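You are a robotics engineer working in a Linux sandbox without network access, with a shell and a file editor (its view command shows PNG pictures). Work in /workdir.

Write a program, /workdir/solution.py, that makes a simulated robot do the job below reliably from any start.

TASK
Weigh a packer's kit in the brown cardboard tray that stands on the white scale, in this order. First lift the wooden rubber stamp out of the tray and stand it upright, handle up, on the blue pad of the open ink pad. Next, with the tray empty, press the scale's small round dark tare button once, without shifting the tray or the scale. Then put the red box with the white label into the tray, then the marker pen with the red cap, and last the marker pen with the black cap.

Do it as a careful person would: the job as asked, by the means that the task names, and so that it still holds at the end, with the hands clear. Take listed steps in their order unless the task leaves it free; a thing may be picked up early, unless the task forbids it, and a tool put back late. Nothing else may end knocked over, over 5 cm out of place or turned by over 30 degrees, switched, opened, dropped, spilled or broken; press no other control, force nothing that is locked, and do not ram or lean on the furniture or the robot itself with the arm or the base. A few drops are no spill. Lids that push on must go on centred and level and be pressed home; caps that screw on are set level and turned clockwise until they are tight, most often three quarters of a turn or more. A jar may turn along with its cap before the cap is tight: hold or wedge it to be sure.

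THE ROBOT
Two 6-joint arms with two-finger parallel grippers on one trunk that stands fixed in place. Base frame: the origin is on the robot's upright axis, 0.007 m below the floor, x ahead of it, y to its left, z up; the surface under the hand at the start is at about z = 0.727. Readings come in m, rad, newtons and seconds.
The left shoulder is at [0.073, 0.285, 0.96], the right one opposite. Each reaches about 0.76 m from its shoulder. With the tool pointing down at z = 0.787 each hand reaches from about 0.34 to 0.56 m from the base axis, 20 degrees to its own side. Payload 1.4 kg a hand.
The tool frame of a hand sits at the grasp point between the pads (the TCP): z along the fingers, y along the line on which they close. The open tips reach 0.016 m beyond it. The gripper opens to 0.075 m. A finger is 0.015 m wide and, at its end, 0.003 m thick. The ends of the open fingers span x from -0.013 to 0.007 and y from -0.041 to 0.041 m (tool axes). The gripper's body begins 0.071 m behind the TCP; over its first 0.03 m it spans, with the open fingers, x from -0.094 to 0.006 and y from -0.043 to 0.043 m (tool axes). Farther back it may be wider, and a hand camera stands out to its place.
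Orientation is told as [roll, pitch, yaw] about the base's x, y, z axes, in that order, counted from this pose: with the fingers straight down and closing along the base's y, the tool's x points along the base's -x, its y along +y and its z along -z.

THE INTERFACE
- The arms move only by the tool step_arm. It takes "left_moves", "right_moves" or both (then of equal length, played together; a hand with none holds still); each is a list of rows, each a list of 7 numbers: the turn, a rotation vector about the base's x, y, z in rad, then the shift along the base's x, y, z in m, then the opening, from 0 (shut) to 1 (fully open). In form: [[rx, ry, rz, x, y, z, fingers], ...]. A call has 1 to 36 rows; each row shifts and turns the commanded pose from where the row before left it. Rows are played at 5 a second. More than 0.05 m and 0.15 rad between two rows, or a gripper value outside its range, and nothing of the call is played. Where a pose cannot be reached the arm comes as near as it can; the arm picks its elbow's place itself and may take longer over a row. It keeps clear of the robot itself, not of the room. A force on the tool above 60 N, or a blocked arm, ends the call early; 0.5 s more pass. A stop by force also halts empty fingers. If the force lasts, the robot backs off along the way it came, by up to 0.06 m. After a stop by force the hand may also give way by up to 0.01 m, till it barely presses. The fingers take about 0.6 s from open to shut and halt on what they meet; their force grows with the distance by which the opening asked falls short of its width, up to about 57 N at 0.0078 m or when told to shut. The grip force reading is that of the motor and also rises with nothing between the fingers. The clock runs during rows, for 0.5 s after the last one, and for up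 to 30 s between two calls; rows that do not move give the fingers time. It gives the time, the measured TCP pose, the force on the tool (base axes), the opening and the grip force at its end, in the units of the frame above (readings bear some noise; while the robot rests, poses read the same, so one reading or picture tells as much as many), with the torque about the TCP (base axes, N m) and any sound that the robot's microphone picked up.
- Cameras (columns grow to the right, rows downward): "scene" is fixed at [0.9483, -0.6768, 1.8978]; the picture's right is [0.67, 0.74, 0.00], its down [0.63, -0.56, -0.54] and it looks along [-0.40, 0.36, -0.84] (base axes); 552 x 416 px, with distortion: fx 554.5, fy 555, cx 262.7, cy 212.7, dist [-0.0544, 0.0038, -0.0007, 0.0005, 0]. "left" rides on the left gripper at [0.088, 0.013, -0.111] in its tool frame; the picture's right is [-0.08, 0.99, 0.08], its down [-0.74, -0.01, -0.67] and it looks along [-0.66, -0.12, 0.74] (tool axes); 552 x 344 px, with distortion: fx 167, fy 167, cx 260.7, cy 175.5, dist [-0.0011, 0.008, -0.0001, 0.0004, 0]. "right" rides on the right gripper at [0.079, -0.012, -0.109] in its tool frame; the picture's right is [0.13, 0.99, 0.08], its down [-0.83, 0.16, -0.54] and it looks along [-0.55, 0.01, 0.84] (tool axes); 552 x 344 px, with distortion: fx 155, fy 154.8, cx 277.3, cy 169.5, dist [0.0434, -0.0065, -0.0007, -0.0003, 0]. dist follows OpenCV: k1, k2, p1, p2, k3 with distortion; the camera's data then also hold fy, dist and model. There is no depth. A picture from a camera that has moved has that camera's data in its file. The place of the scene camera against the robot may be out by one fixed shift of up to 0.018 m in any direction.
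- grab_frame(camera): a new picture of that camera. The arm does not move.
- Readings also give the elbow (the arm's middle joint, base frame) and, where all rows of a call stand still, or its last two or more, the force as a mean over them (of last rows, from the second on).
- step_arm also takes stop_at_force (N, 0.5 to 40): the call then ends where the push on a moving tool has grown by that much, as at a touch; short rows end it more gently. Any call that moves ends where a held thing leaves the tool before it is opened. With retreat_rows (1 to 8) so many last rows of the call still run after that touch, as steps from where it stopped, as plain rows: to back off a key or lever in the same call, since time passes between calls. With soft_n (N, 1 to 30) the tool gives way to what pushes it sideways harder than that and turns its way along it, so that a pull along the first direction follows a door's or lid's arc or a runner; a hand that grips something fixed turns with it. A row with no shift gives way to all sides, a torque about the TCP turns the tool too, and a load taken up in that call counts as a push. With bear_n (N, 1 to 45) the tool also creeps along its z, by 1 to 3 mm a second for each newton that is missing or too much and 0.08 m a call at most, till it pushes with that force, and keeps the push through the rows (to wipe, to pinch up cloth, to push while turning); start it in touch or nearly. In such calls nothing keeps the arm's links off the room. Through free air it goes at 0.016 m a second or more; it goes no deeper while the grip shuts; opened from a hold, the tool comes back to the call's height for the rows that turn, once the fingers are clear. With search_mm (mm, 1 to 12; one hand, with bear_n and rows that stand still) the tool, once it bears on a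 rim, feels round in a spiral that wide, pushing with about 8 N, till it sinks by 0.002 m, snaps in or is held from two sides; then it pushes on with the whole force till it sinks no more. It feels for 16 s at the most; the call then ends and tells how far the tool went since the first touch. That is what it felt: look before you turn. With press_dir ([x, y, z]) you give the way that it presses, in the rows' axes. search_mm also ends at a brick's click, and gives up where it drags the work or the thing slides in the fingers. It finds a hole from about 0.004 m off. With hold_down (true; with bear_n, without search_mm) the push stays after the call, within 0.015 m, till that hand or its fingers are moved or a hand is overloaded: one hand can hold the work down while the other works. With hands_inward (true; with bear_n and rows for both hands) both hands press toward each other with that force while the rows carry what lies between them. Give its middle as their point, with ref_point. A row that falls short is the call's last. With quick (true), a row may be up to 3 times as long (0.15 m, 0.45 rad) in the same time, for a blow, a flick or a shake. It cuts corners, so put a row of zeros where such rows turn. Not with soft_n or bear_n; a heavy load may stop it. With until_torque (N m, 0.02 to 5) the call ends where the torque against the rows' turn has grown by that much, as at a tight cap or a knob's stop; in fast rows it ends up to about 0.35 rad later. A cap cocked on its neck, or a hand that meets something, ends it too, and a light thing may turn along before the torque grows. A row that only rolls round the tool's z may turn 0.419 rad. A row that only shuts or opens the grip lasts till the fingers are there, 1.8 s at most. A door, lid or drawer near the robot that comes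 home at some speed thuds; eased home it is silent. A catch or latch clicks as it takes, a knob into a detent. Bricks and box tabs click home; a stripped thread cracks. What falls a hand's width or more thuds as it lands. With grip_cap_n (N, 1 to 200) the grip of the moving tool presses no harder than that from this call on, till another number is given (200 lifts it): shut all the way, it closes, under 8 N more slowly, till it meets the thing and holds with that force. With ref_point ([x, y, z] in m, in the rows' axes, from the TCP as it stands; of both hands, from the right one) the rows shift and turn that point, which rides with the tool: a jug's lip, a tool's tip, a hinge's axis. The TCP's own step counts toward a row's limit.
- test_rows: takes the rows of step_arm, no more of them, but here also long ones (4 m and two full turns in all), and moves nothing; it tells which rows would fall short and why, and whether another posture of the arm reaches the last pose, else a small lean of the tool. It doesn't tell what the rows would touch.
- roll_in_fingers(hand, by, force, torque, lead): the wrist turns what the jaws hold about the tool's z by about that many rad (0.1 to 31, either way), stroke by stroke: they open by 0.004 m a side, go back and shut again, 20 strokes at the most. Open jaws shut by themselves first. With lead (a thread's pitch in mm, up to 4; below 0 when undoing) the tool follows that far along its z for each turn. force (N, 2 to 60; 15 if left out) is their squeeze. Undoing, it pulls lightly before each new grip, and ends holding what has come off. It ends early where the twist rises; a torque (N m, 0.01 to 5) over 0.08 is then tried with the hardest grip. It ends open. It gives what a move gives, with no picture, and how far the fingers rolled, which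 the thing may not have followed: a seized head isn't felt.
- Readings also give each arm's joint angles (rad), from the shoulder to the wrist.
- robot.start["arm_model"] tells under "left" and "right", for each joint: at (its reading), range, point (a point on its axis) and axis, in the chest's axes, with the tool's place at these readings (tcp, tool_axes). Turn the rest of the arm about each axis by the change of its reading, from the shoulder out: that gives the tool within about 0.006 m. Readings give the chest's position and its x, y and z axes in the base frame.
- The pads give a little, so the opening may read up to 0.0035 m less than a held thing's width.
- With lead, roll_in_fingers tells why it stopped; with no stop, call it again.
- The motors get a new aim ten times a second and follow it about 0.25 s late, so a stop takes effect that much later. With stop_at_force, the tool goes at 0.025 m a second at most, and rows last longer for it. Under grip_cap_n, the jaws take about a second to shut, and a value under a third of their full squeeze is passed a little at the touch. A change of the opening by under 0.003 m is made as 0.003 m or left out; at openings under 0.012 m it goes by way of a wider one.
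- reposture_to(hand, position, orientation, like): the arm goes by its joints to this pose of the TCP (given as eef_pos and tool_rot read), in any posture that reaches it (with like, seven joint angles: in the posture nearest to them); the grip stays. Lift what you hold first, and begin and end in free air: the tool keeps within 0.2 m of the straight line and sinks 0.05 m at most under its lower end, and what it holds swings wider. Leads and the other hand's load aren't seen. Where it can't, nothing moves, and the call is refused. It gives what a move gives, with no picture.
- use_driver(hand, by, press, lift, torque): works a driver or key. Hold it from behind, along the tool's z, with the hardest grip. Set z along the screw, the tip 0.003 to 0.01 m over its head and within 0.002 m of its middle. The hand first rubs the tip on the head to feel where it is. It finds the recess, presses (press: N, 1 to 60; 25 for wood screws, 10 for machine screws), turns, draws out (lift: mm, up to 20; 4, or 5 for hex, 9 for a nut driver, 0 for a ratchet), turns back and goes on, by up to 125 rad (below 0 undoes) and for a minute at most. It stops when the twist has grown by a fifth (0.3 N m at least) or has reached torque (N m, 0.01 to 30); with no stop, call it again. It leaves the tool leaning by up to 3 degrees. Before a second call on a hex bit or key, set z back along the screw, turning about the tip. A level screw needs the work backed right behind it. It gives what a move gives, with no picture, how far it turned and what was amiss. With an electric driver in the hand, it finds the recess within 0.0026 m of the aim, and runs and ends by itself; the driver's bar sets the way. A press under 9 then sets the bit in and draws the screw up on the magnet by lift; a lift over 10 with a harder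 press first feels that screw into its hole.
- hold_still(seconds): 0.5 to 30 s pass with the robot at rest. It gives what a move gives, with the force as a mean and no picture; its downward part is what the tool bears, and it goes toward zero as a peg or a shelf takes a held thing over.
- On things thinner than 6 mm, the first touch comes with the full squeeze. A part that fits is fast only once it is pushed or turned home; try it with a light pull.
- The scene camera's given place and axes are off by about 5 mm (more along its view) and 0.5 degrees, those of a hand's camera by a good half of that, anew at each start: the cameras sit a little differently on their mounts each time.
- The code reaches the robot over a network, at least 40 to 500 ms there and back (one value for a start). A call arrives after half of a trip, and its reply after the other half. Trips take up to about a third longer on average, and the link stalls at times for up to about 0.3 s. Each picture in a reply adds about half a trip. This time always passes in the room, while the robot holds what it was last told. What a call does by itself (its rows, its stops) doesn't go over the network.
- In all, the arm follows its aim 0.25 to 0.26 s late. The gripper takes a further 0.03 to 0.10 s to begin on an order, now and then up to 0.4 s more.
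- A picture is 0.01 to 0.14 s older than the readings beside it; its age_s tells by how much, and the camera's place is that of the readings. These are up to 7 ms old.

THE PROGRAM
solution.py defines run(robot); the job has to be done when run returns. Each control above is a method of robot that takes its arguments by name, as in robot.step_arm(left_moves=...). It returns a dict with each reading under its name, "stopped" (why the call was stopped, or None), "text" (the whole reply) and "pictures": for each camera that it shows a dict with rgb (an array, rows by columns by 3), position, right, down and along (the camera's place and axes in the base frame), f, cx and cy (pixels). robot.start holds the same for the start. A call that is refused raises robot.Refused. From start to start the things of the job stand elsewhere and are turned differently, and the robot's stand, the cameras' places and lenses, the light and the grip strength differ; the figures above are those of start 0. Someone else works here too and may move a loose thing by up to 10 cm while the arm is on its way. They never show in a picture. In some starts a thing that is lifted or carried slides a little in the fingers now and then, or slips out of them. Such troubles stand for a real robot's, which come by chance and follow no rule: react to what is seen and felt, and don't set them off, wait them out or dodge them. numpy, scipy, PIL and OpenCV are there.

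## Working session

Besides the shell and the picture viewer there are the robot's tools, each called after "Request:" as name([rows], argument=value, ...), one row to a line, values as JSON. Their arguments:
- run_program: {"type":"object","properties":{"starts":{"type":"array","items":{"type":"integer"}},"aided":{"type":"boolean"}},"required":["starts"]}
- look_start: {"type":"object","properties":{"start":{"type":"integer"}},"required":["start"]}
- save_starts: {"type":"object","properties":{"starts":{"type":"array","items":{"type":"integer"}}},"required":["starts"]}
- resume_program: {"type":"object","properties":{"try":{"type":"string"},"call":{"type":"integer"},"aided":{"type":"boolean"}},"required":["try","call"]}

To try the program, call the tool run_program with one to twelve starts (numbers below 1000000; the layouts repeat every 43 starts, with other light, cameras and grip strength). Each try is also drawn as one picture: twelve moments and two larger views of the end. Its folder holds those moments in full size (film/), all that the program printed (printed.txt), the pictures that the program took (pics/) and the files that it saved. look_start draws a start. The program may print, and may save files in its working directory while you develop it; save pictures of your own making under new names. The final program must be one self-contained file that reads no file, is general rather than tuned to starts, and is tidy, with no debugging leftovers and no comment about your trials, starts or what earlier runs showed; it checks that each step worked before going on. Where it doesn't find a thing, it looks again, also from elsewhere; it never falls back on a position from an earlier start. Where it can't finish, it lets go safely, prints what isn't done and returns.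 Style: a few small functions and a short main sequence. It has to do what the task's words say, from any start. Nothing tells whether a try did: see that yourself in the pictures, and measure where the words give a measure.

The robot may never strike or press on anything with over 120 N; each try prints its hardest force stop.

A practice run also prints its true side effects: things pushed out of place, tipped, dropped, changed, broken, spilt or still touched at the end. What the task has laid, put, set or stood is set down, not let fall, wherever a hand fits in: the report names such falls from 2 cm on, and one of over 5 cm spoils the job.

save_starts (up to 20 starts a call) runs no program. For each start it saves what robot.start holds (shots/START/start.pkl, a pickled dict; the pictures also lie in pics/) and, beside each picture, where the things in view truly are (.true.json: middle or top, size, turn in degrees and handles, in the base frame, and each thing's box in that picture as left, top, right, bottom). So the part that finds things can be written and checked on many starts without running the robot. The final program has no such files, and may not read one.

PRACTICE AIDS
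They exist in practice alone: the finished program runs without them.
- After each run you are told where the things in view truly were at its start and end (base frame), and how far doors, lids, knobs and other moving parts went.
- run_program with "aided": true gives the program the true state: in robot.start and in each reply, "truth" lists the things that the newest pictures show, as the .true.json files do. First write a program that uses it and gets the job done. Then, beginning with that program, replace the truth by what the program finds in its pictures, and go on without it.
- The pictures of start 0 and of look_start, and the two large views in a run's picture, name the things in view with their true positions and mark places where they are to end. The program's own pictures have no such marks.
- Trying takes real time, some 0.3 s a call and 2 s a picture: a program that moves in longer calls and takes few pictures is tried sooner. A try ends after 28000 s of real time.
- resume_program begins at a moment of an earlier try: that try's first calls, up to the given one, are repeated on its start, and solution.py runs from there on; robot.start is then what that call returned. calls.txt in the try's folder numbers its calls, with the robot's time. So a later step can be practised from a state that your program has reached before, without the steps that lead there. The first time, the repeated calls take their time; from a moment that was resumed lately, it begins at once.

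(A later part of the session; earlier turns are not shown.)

View /workdir/view/m0.png

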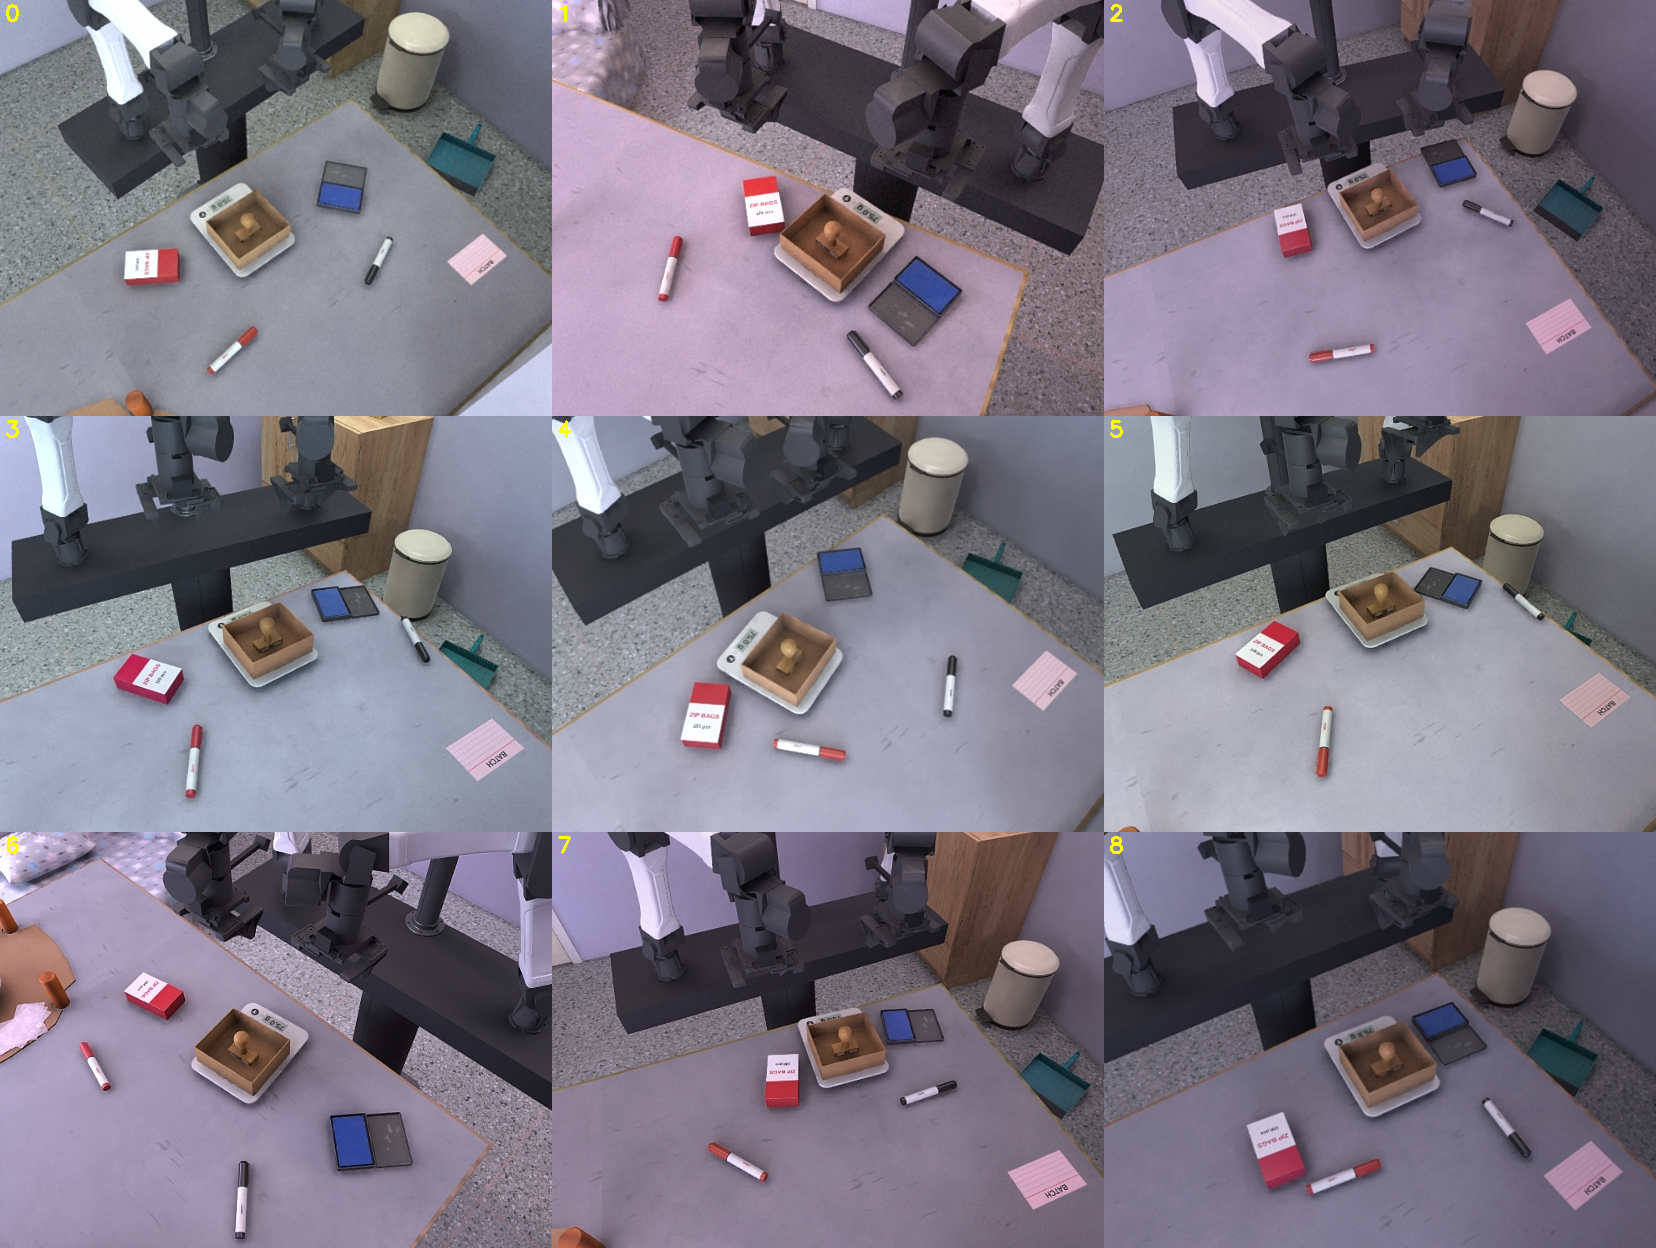

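View /workdir/view/m1.png

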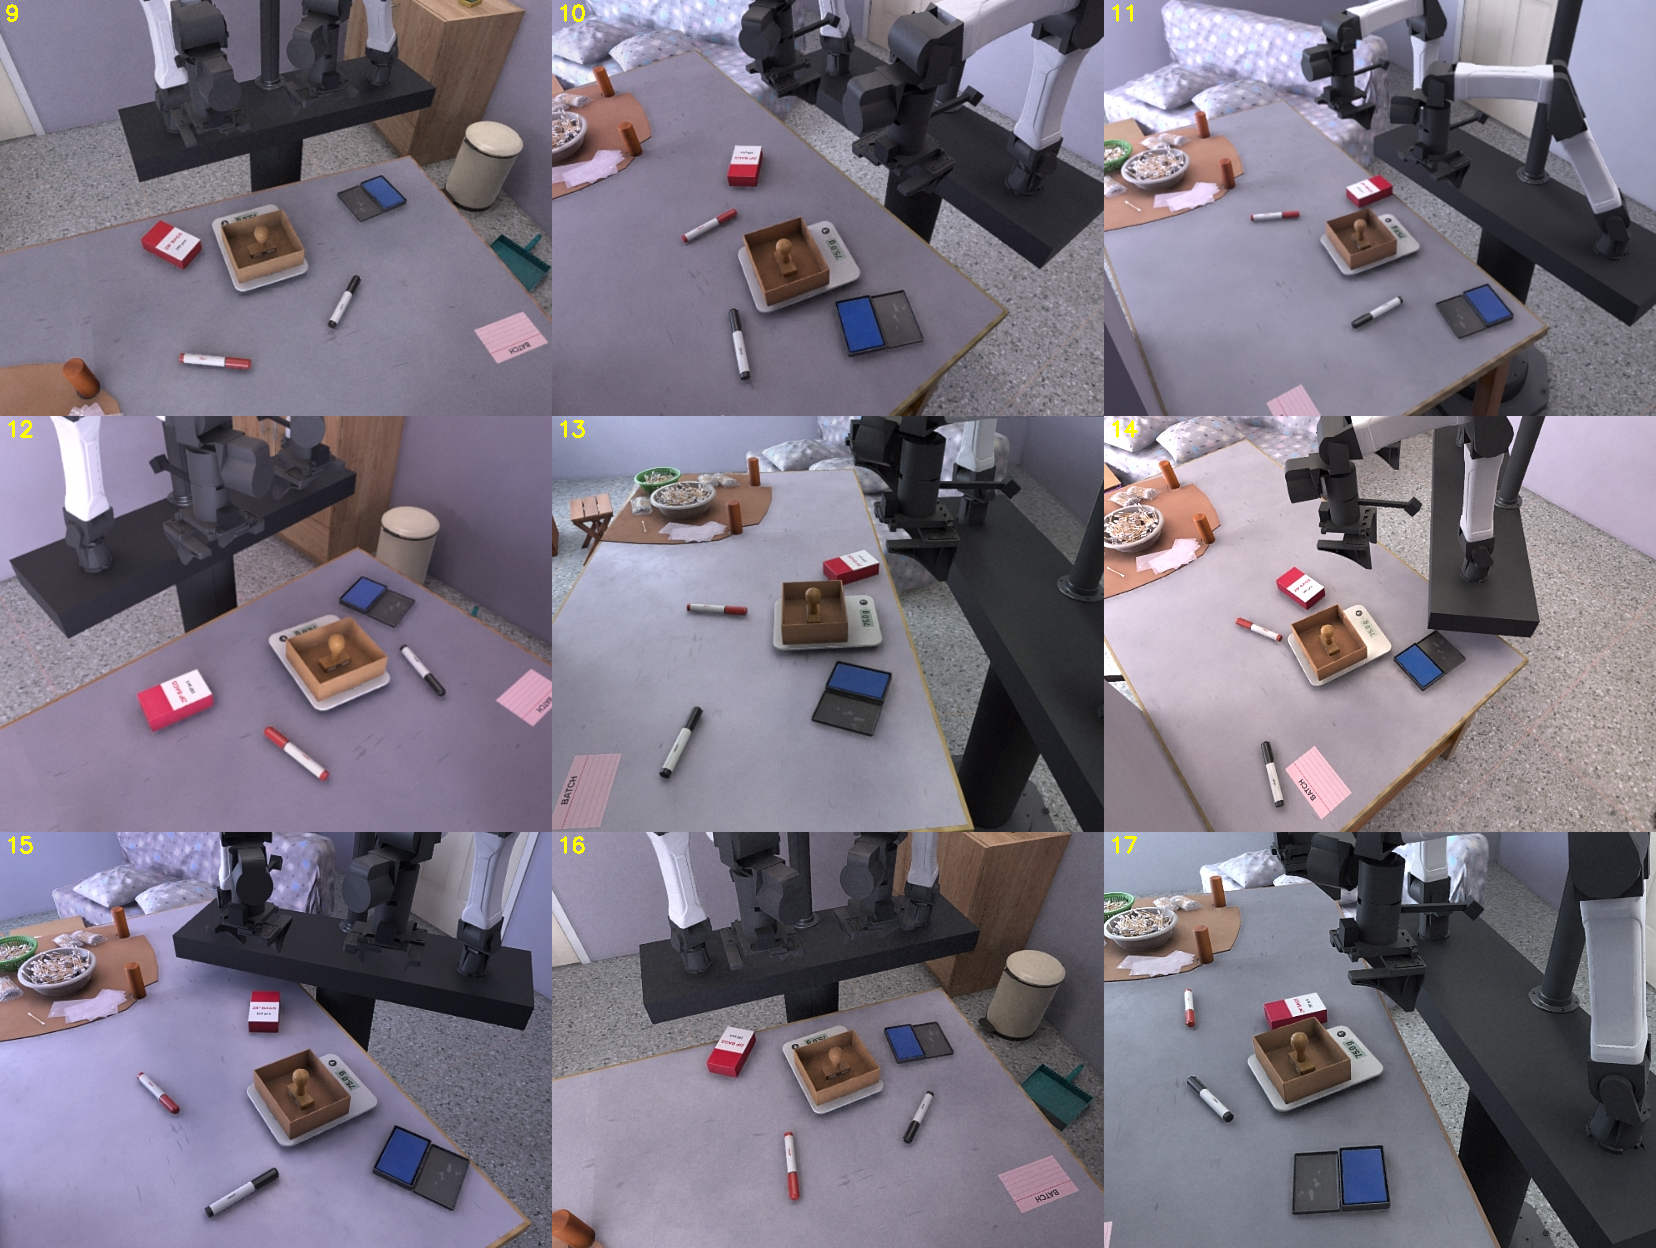

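View /workdir/view/m2.png

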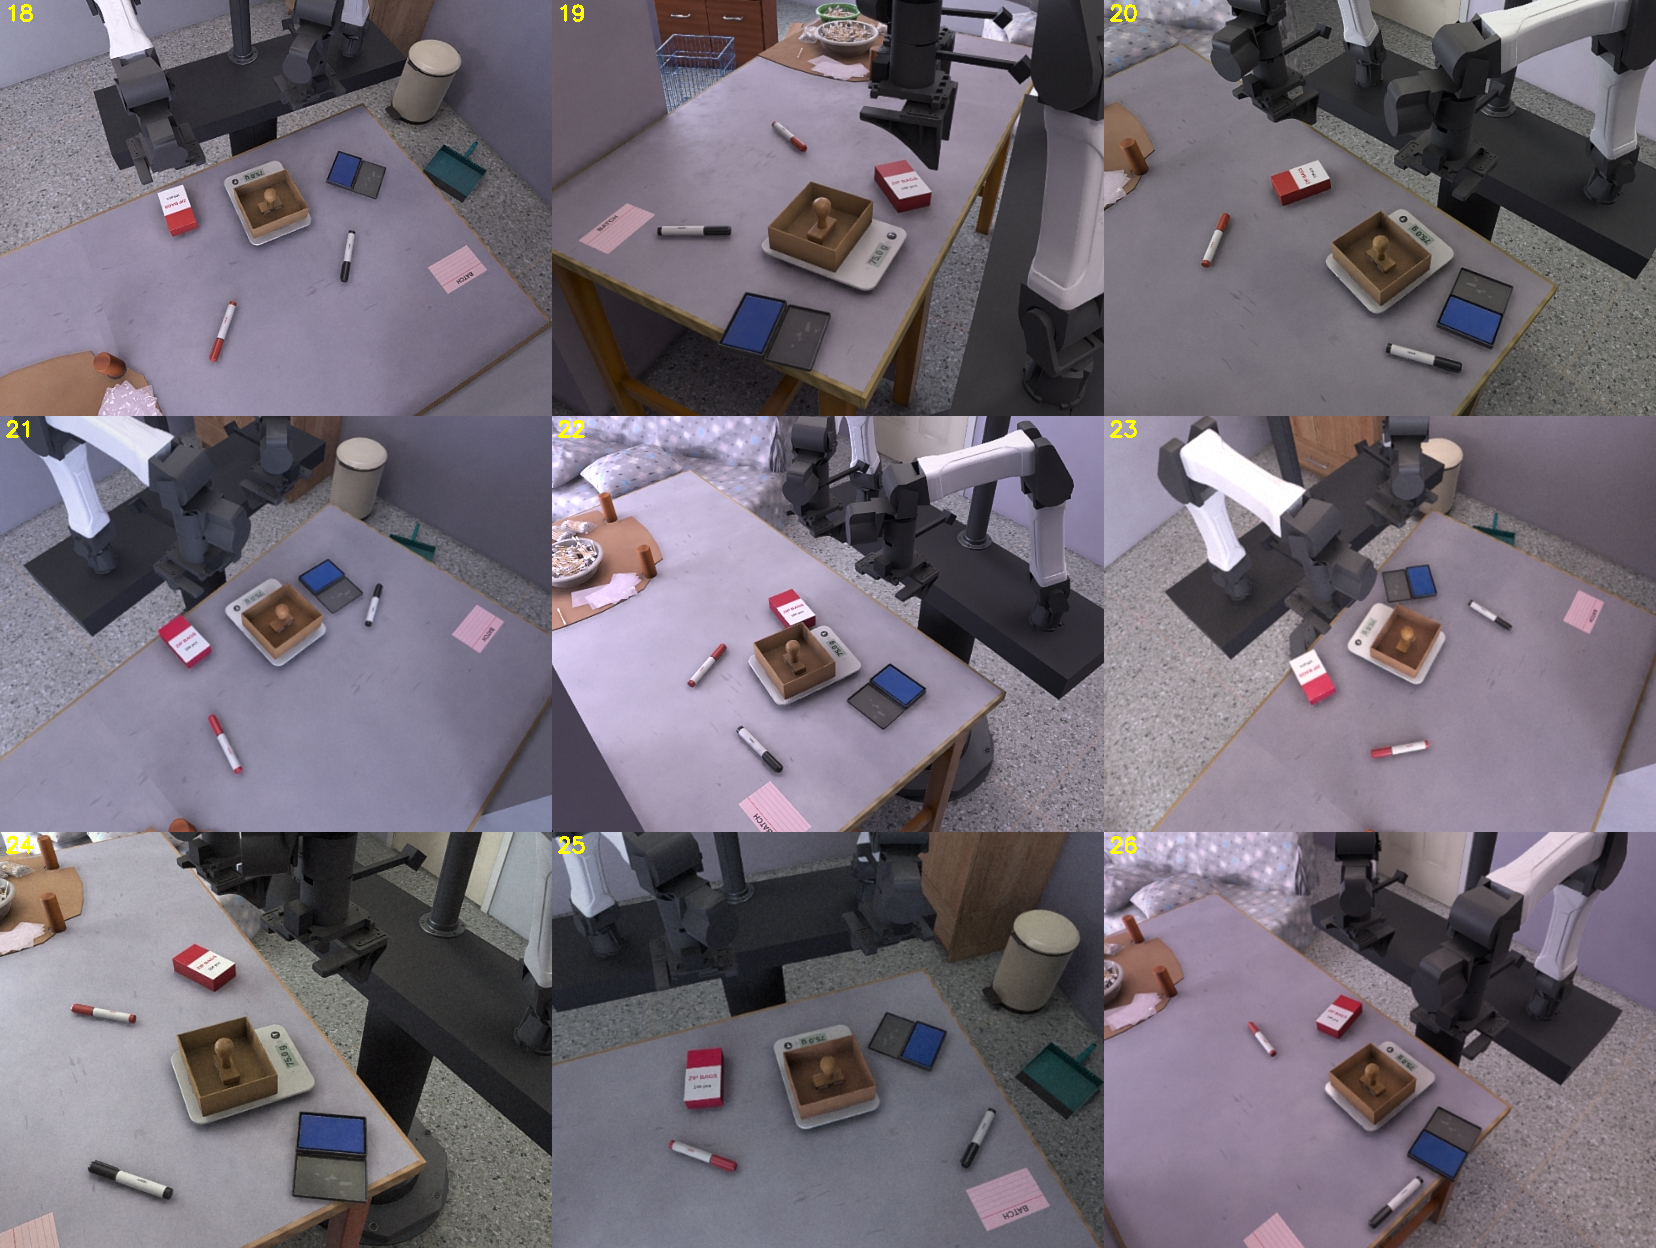

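```bash
cd /workdir; cat > dev/summ2.py <<'E'
import json,pickle,numpy as np
for i in range(60):
    t=json.load(open(f'shots/{i}/pics/000_scene.true.json'))['things']
    s=pickle.load(open(f'shots/{i}/start.pkl','rb'))
    o=''
    def g(n,k='centre'): return [x for x in t if x['name']==n and k in x]
    for n,k in [('packing tray','centre'),('ink pad','top'),('sealed box of zip bags','centre'),('marker pen','centre')]:
        for x in g(n,k): o+=' %s(%.2f,%.2f,%d)'%(n[:3],x[k][0],x[k][1],x['yaw'])
    tr=g('packing tray')[0]; st=g('rubber stamp')[0]
    print(i,o,'z',g('packing scale')[0]['foot_top_z'][0], set(tuple(x['size']) for x in t if 'size' in x)-{(0.062, 0.032, 0.078),(0.096, 0.058),(0.07, 0.12, 0.035),(0.15, 0.13, 0.05),(0.135, 0.02, 0.018),(0.17, 0.22, 0.018),(0.11, 0.144, 0.016)} or '', '' if st['yaw']==tr['yaw'] and st['centre'][:2]==tr['centre'][:2] else st)
E
python3 dev/summ2.py
```

```text
0  pac(0.42,-0.25,85) ink(0.49,-0.00,35) sea(0.34,-0.47,-38) mar(0.61,-0.46,92) mar(0.68,-0.07,-72) z 0.727  
1  pac(0.35,0.04,81) ink(0.32,0.23,-102) sea(0.34,-0.13,133) mar(0.54,-0.20,-151) mar(0.50,0.22,-113) z 0.726  
2  pac(0.34,0.01,101) ink(0.28,0.24,90) sea(0.33,-0.21,-92) mar(0.65,-0.18,-100) mar(0.44,0.27,-138) z 0.718  
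3  pac(0.38,0.04,98) ink(0.30,0.24,-13) sea(0.37,-0.22,136) mar(0.57,-0.19,158) mar(0.49,0.36,-15) z 0.711  
4  pac(0.46,-0.13,111) ink(0.29,0.13,-119) sea(0.45,-0.32,49) mar(0.62,-0.21,42) mar(0.69,0.10,130) z 0.712  
5  pac(0.40,0.03,87) ink(0.43,0.25,118) sea(0.36,-0.24,24) mar(0.61,-0.24,-34) mar(0.55,0.34,173) z 0.71  
6  pac(0.44,-0.11,97) ink(0.43,0.18,47) sea(0.46,-0.39,12) mar(0.66,-0.33,-103) mar(0.65,0.10,-138) z 0.717  
7  pac(0.37,0.02,84) ink(0.34,0.18,-19) sea(0.39,-0.14,-111) mar(0.53,-0.28,-143) mar(0.55,0.14,87) z 0.723  
8  pac(0.44,0.05,85) ink(0.38,0.23,-96) sea(0.48,-0.22,-98) mar(0.59,-0.14,80) mar(0.66,0.17,-6) z 0.725  
9  pac(0.43,-0.22,88) ink(0.37,0.15,-176) sea(0.33,-0.40,127) mar(0.64,-0.40,62) mar(0.61,-0.10,128) z 0.715  
10  pac(0.52,0.09,75) ink(0.48,0.28,64) sea(0.42,-0.23,-40) mar(0.59,-0.11,-179) mar(0.68,0.17,-111) z 0.724  
11  pac(0.41,-0.17,80) ink(0.30,0.17,-105) sea(0.25,-0.35,86) mar(0.52,-0.42,149) mar(0.52,0.03,-2) z 0.724  
12  pac(0.54,-0.07,74) ink(0.43,0.16,-80) sea(0.39,-0.35,167) mar(0.62,-0.26,-176) mar(0.66,0.06,-21) z 0.726  
13  pac(0.45,-0.13,87) ink(0.38,0.05,-26) sea(0.34,-0.32,-69) mar(0.66,-0.20,166) mar(0.69,0.15,-107) z 0.714  
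14  pac(0.40,0.47,126) ink(0.17,0.50,134) sea(0.51,0.29,-125) mar(0.59,0.43,-18) mar(0.46,0.78,-62) z 0.717  
15  pac(0.48,0.03,49) ink(0.53,0.24,-10) sea(0.24,-0.15,109) mar(0.55,-0.25,65) mar(0.69,0.01,145) z 0.727 {(0.037, 0.037, 0.136)} 
16  pac(0.40,-0.07,95) ink(0.36,0.13,-7) sea(0.25,-0.28,-124) mar(0.57,-0.22,-11) mar(0.56,0.06,-49) z 0.715  
17  pac(0.40,-0.10,102) ink(0.36,0.16,-103) sea(0.38,-0.29,-85) mar(0.60,-0.39,90) mar(0.58,-0.09,-64) z 0.711  
18  pac(0.39,-0.11,90) ink(0.36,0.13,-46) sea(0.30,-0.33,-91) mar(0.64,-0.33,-41) mar(0.59,0.01,-38) z 0.719  
19  pac(0.45,0.04,83) ink(0.47,0.26,96) sea(0.36,-0.16,-139) mar(0.66,-0.27,145) mar(0.68,0.10,-159) z 0.726  
20  pac(0.40,0.02,80) ink(0.39,0.23,104) sea(0.34,-0.27,-113) mar(0.57,-0.29,-147) mar(0.51,0.20,113) z 0.722  
21  pac(0.44,-0.09,81) ink(0.42,0.10,-102) sea(0.29,-0.28,84) mar(0.54,-0.39,161) mar(0.58,0.12,111) z 0.715  
22  pac(0.51,-0.02,84) ink(0.35,0.16,-83) sea(0.40,-0.18,174) mar(0.66,-0.16,-154) mar(0.69,0.11,96) z 0.716  
23  pac(0.44,-0.10,102) ink(0.34,0.10,141) sea(0.32,-0.32,-108) mar(0.60,-0.31,-128) mar(0.56,0.13,1) z 0.725  
24  pac(0.44,0.00,79) ink(0.36,0.20,-39) sea(0.34,-0.29,-160) mar(0.57,-0.28,-47) mar(0.66,0.10,-52) z 0.713  
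25  pac(0.46,0.09,91) ink(0.42,0.31,138) sea(0.38,-0.15,80) mar(0.54,-0.18,54) mar(0.65,0.32,-49) z 0.723  
26  pac(0.43,0.12,90) ink(0.44,0.34,103) sea(0.33,-0.11,106) mar(0.52,-0.20,-96) mar(0.57,0.34,-1) z 0.712  
27  pac(0.45,-0.17,91) ink(0.46,0.16,113) sea(0.40,-0.38,-174) mar(0.62,-0.31,123) mar(0.61,-0.11,108) z 0.721  
28  pac(0.54,-0.02,98) ink(0.46,0.18,-42) sea(0.41,-0.21,-136) mar(0.73,-0.23,146) mar(0.74,0.22,-155) z 0.712  
29  pac(0.46,-0.02,78) ink(0.28,0.21,2) sea(0.30,-0.30,17) mar(0.64,-0.18,136) mar(0.60,0.10,95) z 0.728  
30  pac(0.54,0.01,97) ink(0.41,0.25,-137) sea(0.48,-0.26,-110) mar(0.78,-0.24,-150) mar(0.70,0.20,-73) z 0.719  
31  pac(0.41,-0.08,88) ink(0.36,0.20,115) sea(0.42,-0.27,-126) mar(0.62,-0.38,177) mar(0.54,-0.03,-77) z 0.717  
32  pac(0.43,0.09,104) ink(0.31,0.26,-54) sea(0.48,-0.08,67) mar(0.68,-0.13,74) mar(0.64,0.26,15) z 0.712  
33  pac(0.46,0.03,53) ink(0.64,0.15,46) sea(0.37,-0.12,19) mar(0.56,-0.27,-70) mar(0.66,-0.02,-54) z 0.728  
34  pac(0.44,-0.13,89) ink(0.47,0.22,137) sea(0.35,-0.34,118) mar(0.70,-0.27,-115) mar(0.69,0.04,68) z 0.717  
35  pac(0.55,-0.04,82) ink(0.40,0.21,-111) sea(0.39,-0.27,-20) mar(0.79,-0.31,52) mar(0.67,0.19,75) z 0.717  
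36  pac(0.45,-0.21,93) ink(0.43,0.08,-64) sea(0.30,-0.39,38) mar(0.64,-0.41,53) mar(0.71,0.01,-71) z 0.71  
37  pac(0.37,-0.00,81) ink(0.39,0.15,3) sea(0.38,-0.19,53) mar(0.56,-0.25,-46) mar(0.55,0.29,-174) z 0.718  
38  pac(0.43,0.15,92) ink(0.42,0.35,74) sea(0.37,-0.15,81) mar(0.60,-0.17,-94) mar(0.62,0.21,56) z 0.71  
39  pac(0.47,0.05,99) ink(0.39,0.19,-14) sea(0.38,-0.17,-41) mar(0.61,-0.28,-124) mar(0.72,0.29,-178) z 0.729  
40  pac(0.44,-0.12,97) ink(0.38,0.22,-163) sea(0.31,-0.35,95) mar(0.63,-0.30,-177) mar(0.59,0.05,-140) z 0.724  
41  pac(0.40,-0.22,102) ink(0.37,-0.03,-99) sea(0.26,-0.48,-85) mar(0.60,-0.36,-123) mar(0.64,-0.11,-48) z 0.725  
42  pac(0.40,-0.18,81) ink(0.34,0.03,-84) sea(0.27,-0.40,24) mar(0.54,-0.39,116) mar(0.53,0.06,72) z 0.726  
43  pac(0.42,-0.25,85) ink(0.49,-0.00,35) sea(0.34,-0.47,-38) mar(0.61,-0.46,92) mar(0.68,-0.07,-72) z 0.727  
44  pac(0.35,0.04,81) ink(0.32,0.23,-102) sea(0.34,-0.13,133) mar(0.54,-0.20,-151) mar(0.50,0.22,-113) z 0.726  
45  pac(0.34,0.01,101) ink(0.28,0.24,90) sea(0.33,-0.21,-92) mar(0.65,-0.18,-100) mar(0.44,0.27,-138) z 0.718  
46  pac(0.38,0.04,98) ink(0.30,0.24,-13) sea(0.37,-0.22,136) mar(0.57,-0.19,158) mar(0.49,0.36,-15) z 0.711  
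47  pac(0.46,-0.13,111) ink(0.29,0.13,-119) sea(0.45,-0.32,49) mar(0.62,-0.21,43) mar(0.69,0.10,130) z 0.712  
48  pac(0.40,0.03,87) ink(0.43,0.25,118) sea(0.36,-0.24,24) mar(0.61,-0.24,-34) mar(0.55,0.34,173) z 0.71  
49  pac(0.44,-0.11,97) ink(0.43,0.18,47) sea(0.46,-0.39,12) mar(0.66,-0.33,-103) mar(0.65,0.10,-138) z 0.717  
50  pac(0.37,0.02,84) ink(0.34,0.18,-19) sea(0.39,-0.14,-111) mar(0.53,-0.28,-143) mar(0.55,0.14,87) z 0.723  
51  pac(0.44,0.05,85) ink(0.38,0.23,-96) sea(0.48,-0.22,-98) mar(0.59,-0.14,80) mar(0.66,0.17,-6) z 0.725  
52  pac(0.43,-0.22,88) ink(0.37,0.15,-176) sea(0.33,-0.40,127) mar(0.64,-0.40,62) mar(0.61,-0.10,128) z 0.715  
53  pac(0.52,0.09,75) ink(0.49,0.28,64) sea(0.42,-0.23,-40) mar(0.59,-0.11,-179) mar(0.68,0.17,-111) z 0.724  
54  pac(0.41,-0.17,80) ink(0.30,0.17,-105) sea(0.25,-0.35,86) mar(0.52,-0.42,149) mar(0.52,0.03,-2) z 0.724  
55  pac(0.54,-0.07,74) ink(0.43,0.16,-80) sea(0.39,-0.35,167) mar(0.62,-0.26,-176) mar(0.66,0.06,-21) z 0.726  
56  pac(0.45,-0.13,87) ink(0.38,0.05,-26) sea(0.34,-0.32,-69) mar(0.66,-0.20,166) mar(0.69,0.15,-107) z 0.714  
57  pac(0.40,0.47,126) ink(0.17,0.50,134) sea(0.51,0.29,-125) mar(0.59,0.43,-18) mar(0.46,0.78,-62) z 0.717  
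58  pac(0.48,0.03,49) ink(0.53,0.24,-10) sea(0.24,-0.15,109) mar(0.55,-0.25,65) mar(0.69,0.01,145) z 0.727 {(0.037, 0.037, 0.136)} 
59  pac(0.40,-0.07,95) ink(0.36,0.13,-7) sea(0.25,-0.28,-124) mar(0.57,-0.22,-11) mar(0.56,0.06,-49) z 0.715  
```

```bash
cd /workdir; python3 -c "
import cv2,numpy as np
ims=[cv2.resize(cv2.imread(f'shots/{i}/pics/000_scene.png'),None,fx=.75,fy=.75,interpolation=cv2.INTER_AREA) for i in range(27,43)]
for i,im in enumerate(ims): cv2.putText(im,str(27+i),(5,20),0,0.7,(0,255,255),2)
cv2.imwrite('view/m3.png',np.vstack([np.hstack(ims[j*4:j*4+4]) for j in range(4)]))
im=cv2.imread('shots/24/pics/000_scene.png')[90:400,40:420]
cv2.imwrite('view/z.png',cv2.resize(im,None,fx=3.5,fy=3.5,interpolation=cv2.INTER_CUBIC))
ims=[cv2.imread(f'shots/{i}/pics/000_{c}.png') for i in (1,14,24) for c in ('left','right')]
cv2.imwrite('view/h.png',np.vstack([np.hstack(ims[j*2:j*2+2]) for j in range(3)]))
"
```

```text
(no output)
```

View /workdir/view/m3.png

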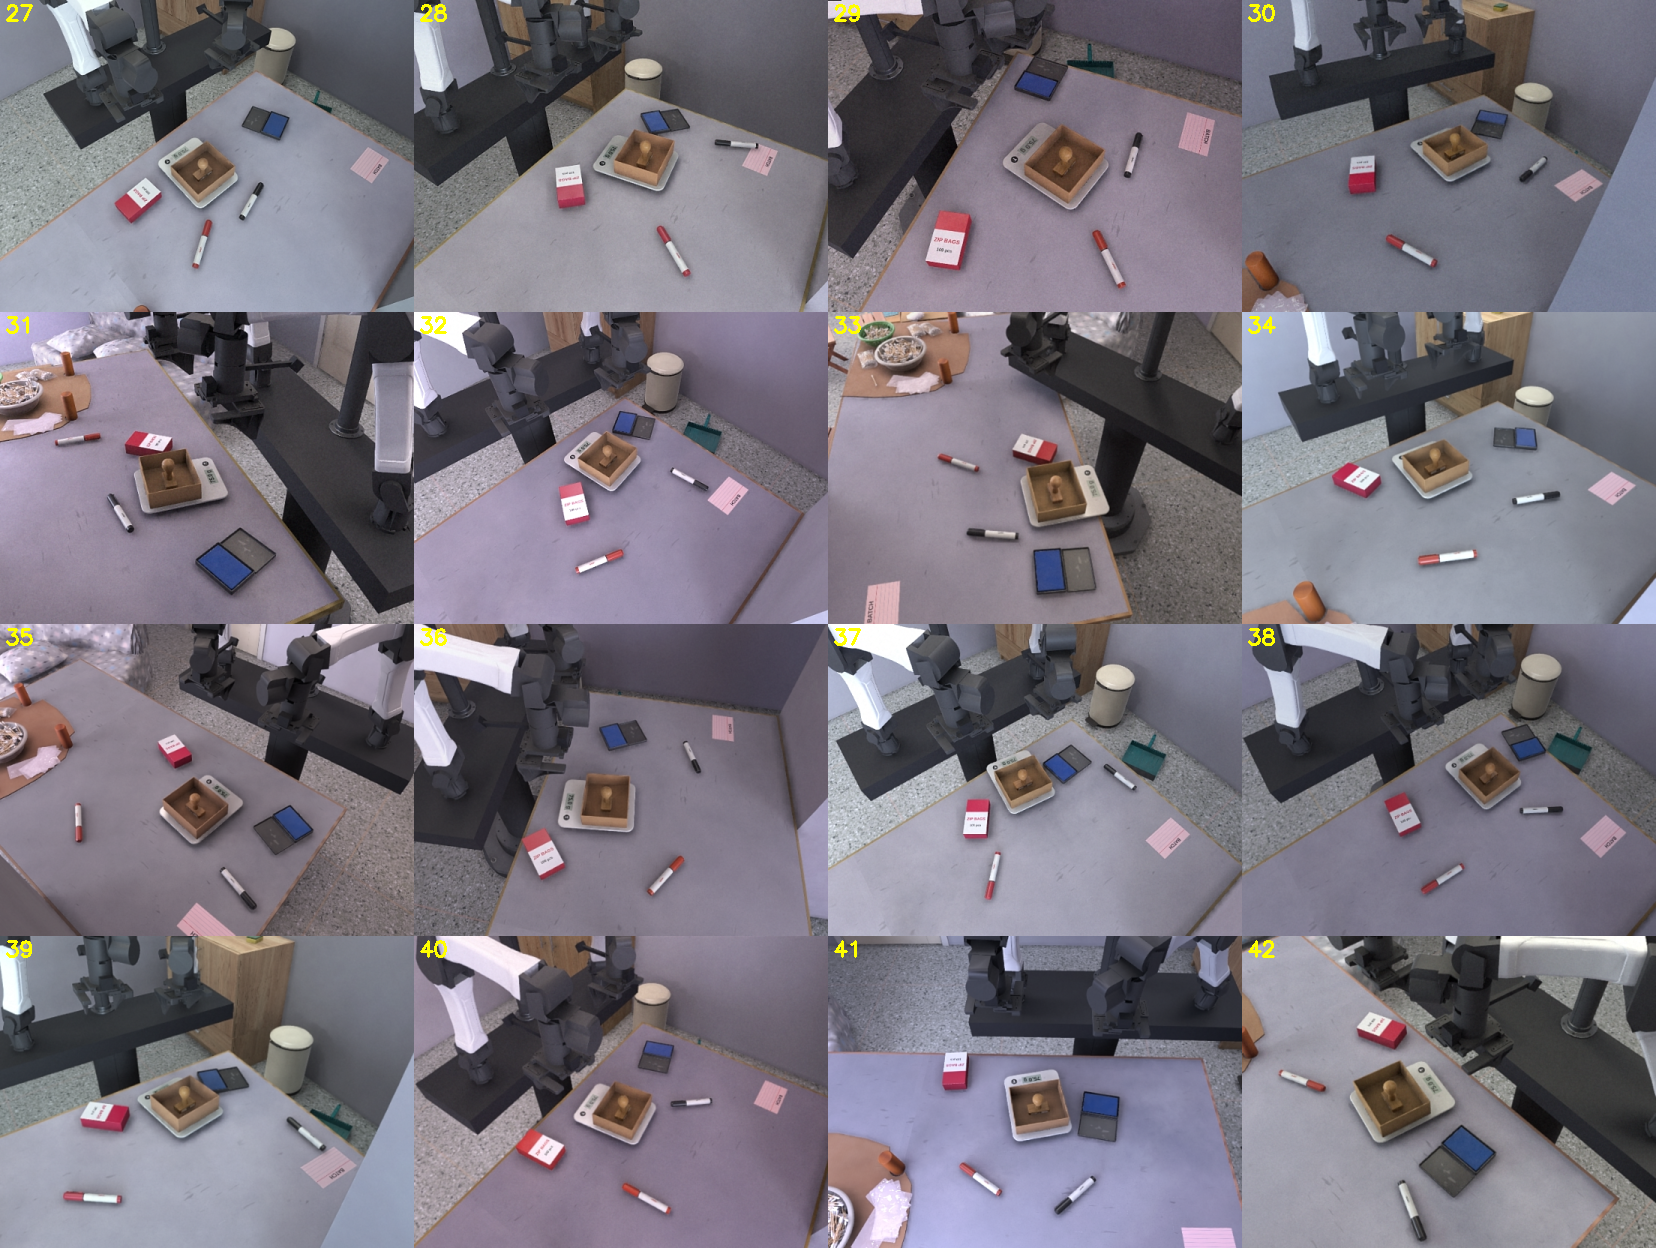

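View /workdir/view/z.png

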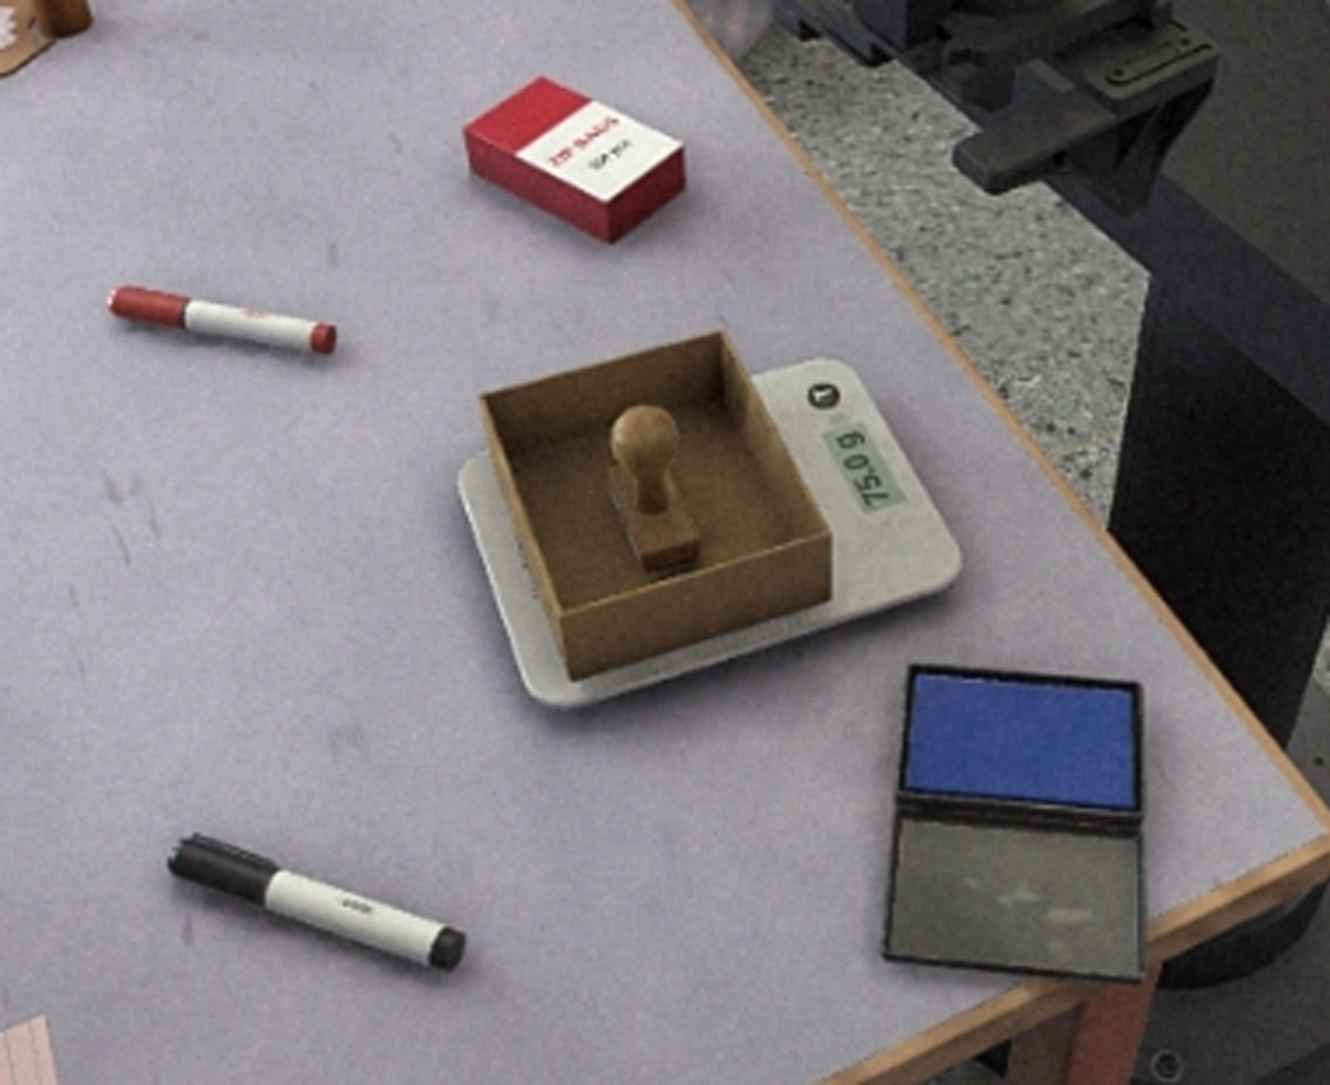

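View /workdir/view/h.png

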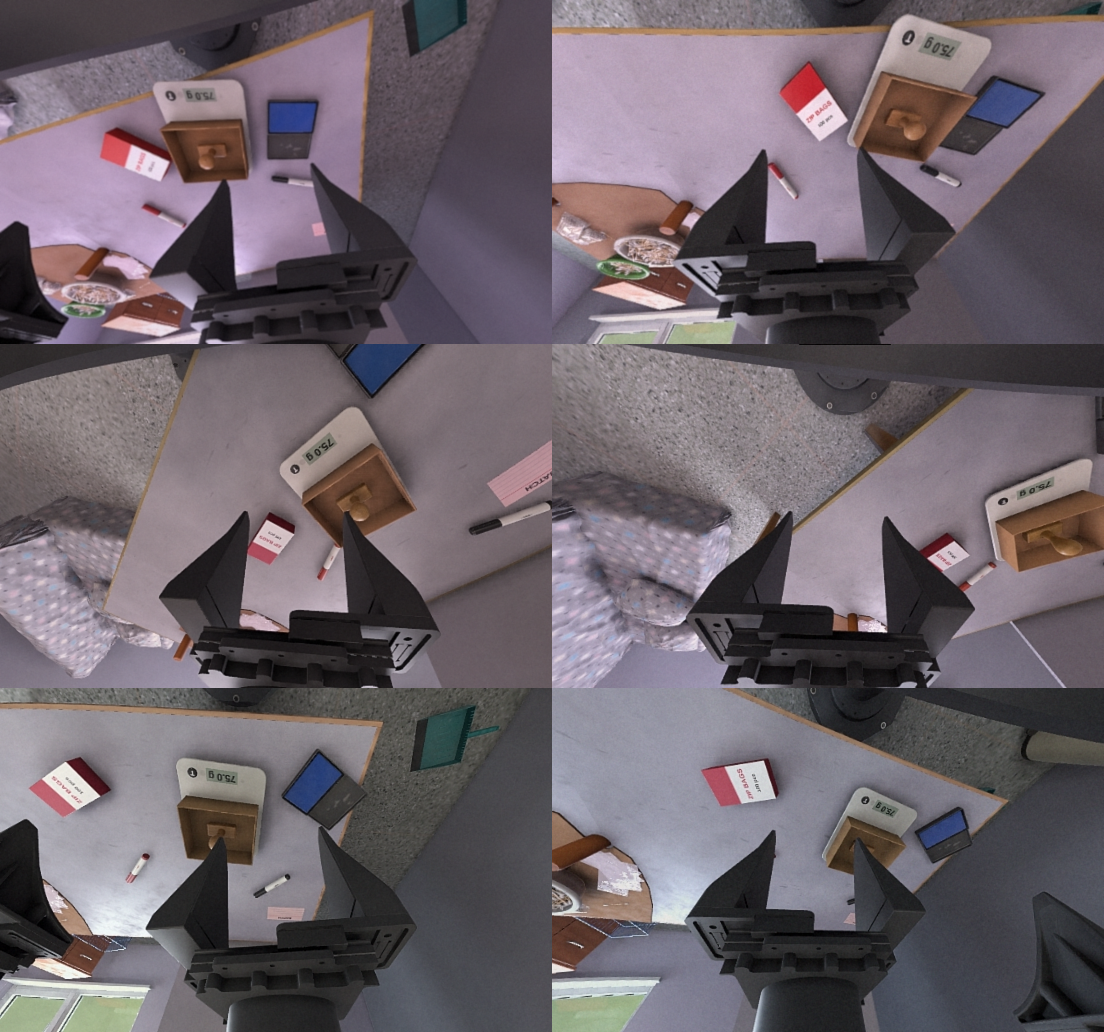

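```bash
cd /workdir; cat > solution.py <<'E'
import numpy as np, pickle
from scipy.spatial.transform import Rotation as Rot
DOWN=np.diag([-1.,1,-1])
LOG=[]
def pose(r,h): return np.array(r[h+'_eef_pos']), Rot.from_euler('xyz',r[h+'_tool_rot']).as_matrix()@DOWN
def run(robot):
    cmd={h:pose(robot.start,h) for h in ('left','right')}
    LOG.append(('start',None,robot.start))
    def go(h,p,rpy,g=1,**k):
        p=np.array(p,float); R=Rot.from_euler('xyz',rpy,degrees=True).as_matrix()@DOWN
        dp=p-cmd[h][0]; dr=Rot.from_matrix(R@cmd[h][1].T).as_rotvec()
        n=int(max(np.linalg.norm(dp)/0.03,np.linalg.norm(dr)/0.12))+1
        r=robot.step_arm(**{h+'_moves':[[*(dr/n),*(dp/n),g]]*n+[[0]*6+[g]]*2},**k)
        cmd[h]=(p,R)
        q,Q=pose(r,h)
        print(h,p,rpy,'err',np.round((q-p)*1000,1),np.round(Rot.from_matrix(Q@R.T).as_rotvec(degrees=True),1),r[h+'_force'],r['stopped'],r['time_s'],list(r['pictures']))
        LOG.append(('go',(h,p,R),r))
        return r
    def look(*cs):
        for c in cs:
            r=robot.grab_frame(camera=c); LOG.append(('look',c,r))
        return r
    r=go('right',[0.35,-0.3,0.92],[0,0,0]); print(r['text']); print(look('right')['text'])
    print(robot.test_rows(right_moves=[[0,0,0,0.1,0,0,1],[0,0,0,0.3,0,0,1]]))
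    go('right',[0.35,-0.3,0.92],[0,0,0])
    go('right',[0.35,-0.3,0.92],[0,0,0])
    for k in range(1,7): go('right',[0.35,-0.3+0.001*k,0.92],[0,0,0])
    for k in range(5,-4,-1): go('right',[0.35,-0.3+0.001*k,0.92],[0,0,0])
    for p,a in [([0.42,-0.25,0.88],[0,0,0]),([0.42,-0.25,0.88],[0,0,80]),([0.42,-0.25,0.88],[0,0,-80]),([0.50,-0.25,0.88],[0,0,0]),([0.337,-0.469,0.82],[0,0,52]),([0.337,-0.469,0.80],[0,0,52]),([0.337,-0.469,0.88],[0,0,0]),([0.58,-0.45,0.80],[0,-25,0]),([0.5,-0.45,0.90],[0,0,0])]:
        go('right',p,a); look('right','scene')
    go('right',[0.306,-0.295,0.86],[0,0,0],0); look('right','scene')
    go('right',[0.45,-0.2,0.98],[0,0,0],1)
    go('left',[0.42,-0.02,0.88],[0,0,-90]); look('left','scene')
    go('right',[0.45,-0.2,0.98],[0,0,-90],1); look('left','scene')
    go('right',[0.45,-0.2,0.98],[0,0,-90],0); look('left','scene')
    pickle.dump(LOG,open('log.pkl','wb'))
E
```

```text
(no output)
```

Request:
run_program(starts=[0], aided=true)

```text
start 0: the program ran to its end; ended at 71 s after 60 calls; force stops 0; side effects: none; picture: runs/004_start0/film.png
truly, at the start (base frame, m): rubber stamp middle [0.422, -0.249, 0.788], turned 85.0 degrees; ink pad top [0.493, -0.004, 0.741], turned 35.0 degrees; packing scale tare button middle [0.306, -0.295, 0.746], slid to -0.0 (shut 0.0, open 0.002); sealed box of zip bags middle [0.337, -0.469, 0.744], turned -38.0 degrees; packing tray middle [0.422, -0.249, 0.77], turned 85.0 degrees; marker pen middle [0.61, -0.459, 0.736], turned 92.0 degrees; marker pen middle [0.675, -0.068, 0.736], turned -72.0 degrees; packing scale middle [0.396, -0.247, 0.736], turned -95.0 degrees; ink pad middle [0.472, 0.026, 0.735], turned 35.0 degrees
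truly, at the end (base frame, m): rubber stamp middle [0.422, -0.249, 0.788], turned 85.0 degrees; ink pad top [0.493, -0.004, 0.741], turned 35.0 degrees; packing scale tare button middle [0.306, -0.295, 0.746], slid to -0.0 (shut 0.0, open 0.002); sealed box of zip bags middle [0.337, -0.469, 0.744], turned -38.0 degrees; packing tray middle [0.422, -0.249, 0.77], turned 85.0 degrees; marker pen middle [0.61, -0.459, 0.736], turned 92.0 degrees; marker pen middle [0.675, -0.068, 0.736], turned -72.0 degrees; ink pad middle [0.472, 0.026, 0.735], turned 35.0 degrees; packing scale middle [0.396, -0.247, 0.736], turned -95.0 degrees
truly, parts that move: packing scale tare button slides from 0 (shut) to 2 (open) mm: -0 at the start, -0 to -0 on the way, -0 at the end
0.  0.1] [-3.2, -0.1, -0.3] None 12.6 []
right [ 0.35  -0.295  0.92 ] [0, 0, 0] err [-3.   0.1  0.4] [0.4 0.  0.1] [-2.9, -0.9, -0.2] None 13.9 []
right [ 0.35  -0.296  0.92 ] [0, 0, 0] err [-2.5  0.7  0.3] [0.4 0.  0. ] [-3.7, -0.3, -0.7] None 15.2 []
right [ 0.35  -0.297  0.92 ] [0, 0, 0] err [-2.3  0.9  0.4] [ 0.4 -0.  -0.1] [-3.3, 0.0, -0.5] None 16.4 []
right [ 0.35  -0.298  0.92 ] [0, 0, 0] err [-2.1  1.4  0.3] [ 0.4 -0.1 -0.1] [-3.4, 0.2, -0.1] None 17.8 []
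right [ 0.35  -0.299  0.92 ] [0, 0, 0] err [-2.   1.7  0.3] [ 0.4 -0.1  0. ] [-1.8, 0.6, -0.3] None 19.1 []
right [ 0.35 -0.3   0.92] [0, 0, 0] err [-2.1  1.8  0.2] [ 0.4 -0.1 -0.1] [-3.5, 0.3, -0.2] None 20.4 []
right [ 0.35  -0.301  0.92 ] [0, 0, 0] err [-1.6  1.3  0.3] [ 0.4 -0.1 -0.1] [-2.6, 0.6, -0.1] None 21.7 []
right [ 0.35  -0.302  0.92 ] [0, 0, 0] err [-1.6  2.   0.3] [ 0.4 -0.1 -0.1] [-3.6, -0.4, 0.0] None 22.9 []
right [ 0.35  -0.303  0.92 ] [0, 0, 0] err [-1.7  1.9  0.3] [ 0.4 -0.1  0. ] [-2.4, 0.8, -0.6] None 24.2 []
right [ 0.42 -0.25  0.88] [0, 0, 0] err [-1.9 -1.2  1.6] [ 0.5 -0.2  0.1] [-6.4, -1.2, 0.3] None 26.1 []
right [ 0.42 -0.25  0.88] [0, 0, 80] err [-0.5 -0.9 -3.6] [-0.   0.4 -0.5] [4.2, 0.8, -0.1] None 30.1 []
right [ 0.42 -0.25  0.88] [0, 0, -80] err [ 0.   2.2 -2.9] [-0.1  0.6  0.3] [4.7, -0.7, 0.3] None 36.6 []
right [ 0.5  -0.25  0.88] [0, 0, 0] err [ 0.6 -2.4  3.2] [-0.  -0.3 -0.4] [-7.5, -0.9, -1.4] None 40.6 []
right [ 0.337 -0.469  0.82 ] [0, 0, 52] err [ 0.9  1.2 -2.2] [-0.   0.5 -0.1] [4.4, -1.3, -1.2] None 44.2 []
right [ 0.337 -0.469  0.8  ] [0, 0, 52] err [ 4.5 -0.7  5.6] [-0.5 -0.8 -0.1] [0.2, 0.2, 1.7] None 46.0 []
right [ 0.337 -0.469  0.88 ] [0, 0, 0] err [-0.8  1.7 -5. ] [0.4 0.8 0.5] [-0.8, 0.4, -1.5] None 49.2 []
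right [ 0.58 -0.45  0.8 ] [0, -25, 0] err [-1.1 -3.1  4.8] [-0.5 -0.3 -0.1] [-5.4, 0.9, 0.2] None 52.6 []
right [ 0.5  -0.45  0.9 ] [0, 0, 0] err [13.  -1.7 -6.2] [-0.5 -4.5 -0.3] [-11.9, 3.7, -3.8] None 54.9 []
right [ 0.306 -0.295  0.86 ] [0, 0, 0] err [ 4.6  0.2 -7.9] [ 0.3 -1.6  0. ] [2.3, -1.2, -0.5] None 58.3 []
right [ 0.45 -0.2   0.98] [0, 0, 0] err [ 2.6  0.  -5.2] [ 0.3 -2.3  0.1] [-6.0, -2.0, -3.2] None 61.5 []
left [ 0.42 -0.02  0.88] [0, 0, -90] err [-29.2   0.7  24.3] [-0.8 -0.2 16.5] [-2.0, 1.9, -0.1] None 64.6 []
right [ 0.45 -0.2   0.98] [0, 0, -90] err [ -0.3   2.1 -10.9] [-1.6  0.8 28.8] [4.4, 1.1, 1.9] None 68.0 []
right [ 0.45 -0.2   0.98] [0, 0, -90] err [ -0.5   1.9 -10.9] [-1.6  0.9 28.5] [1.9, 0.4, 0.7] None 70.3 []
```

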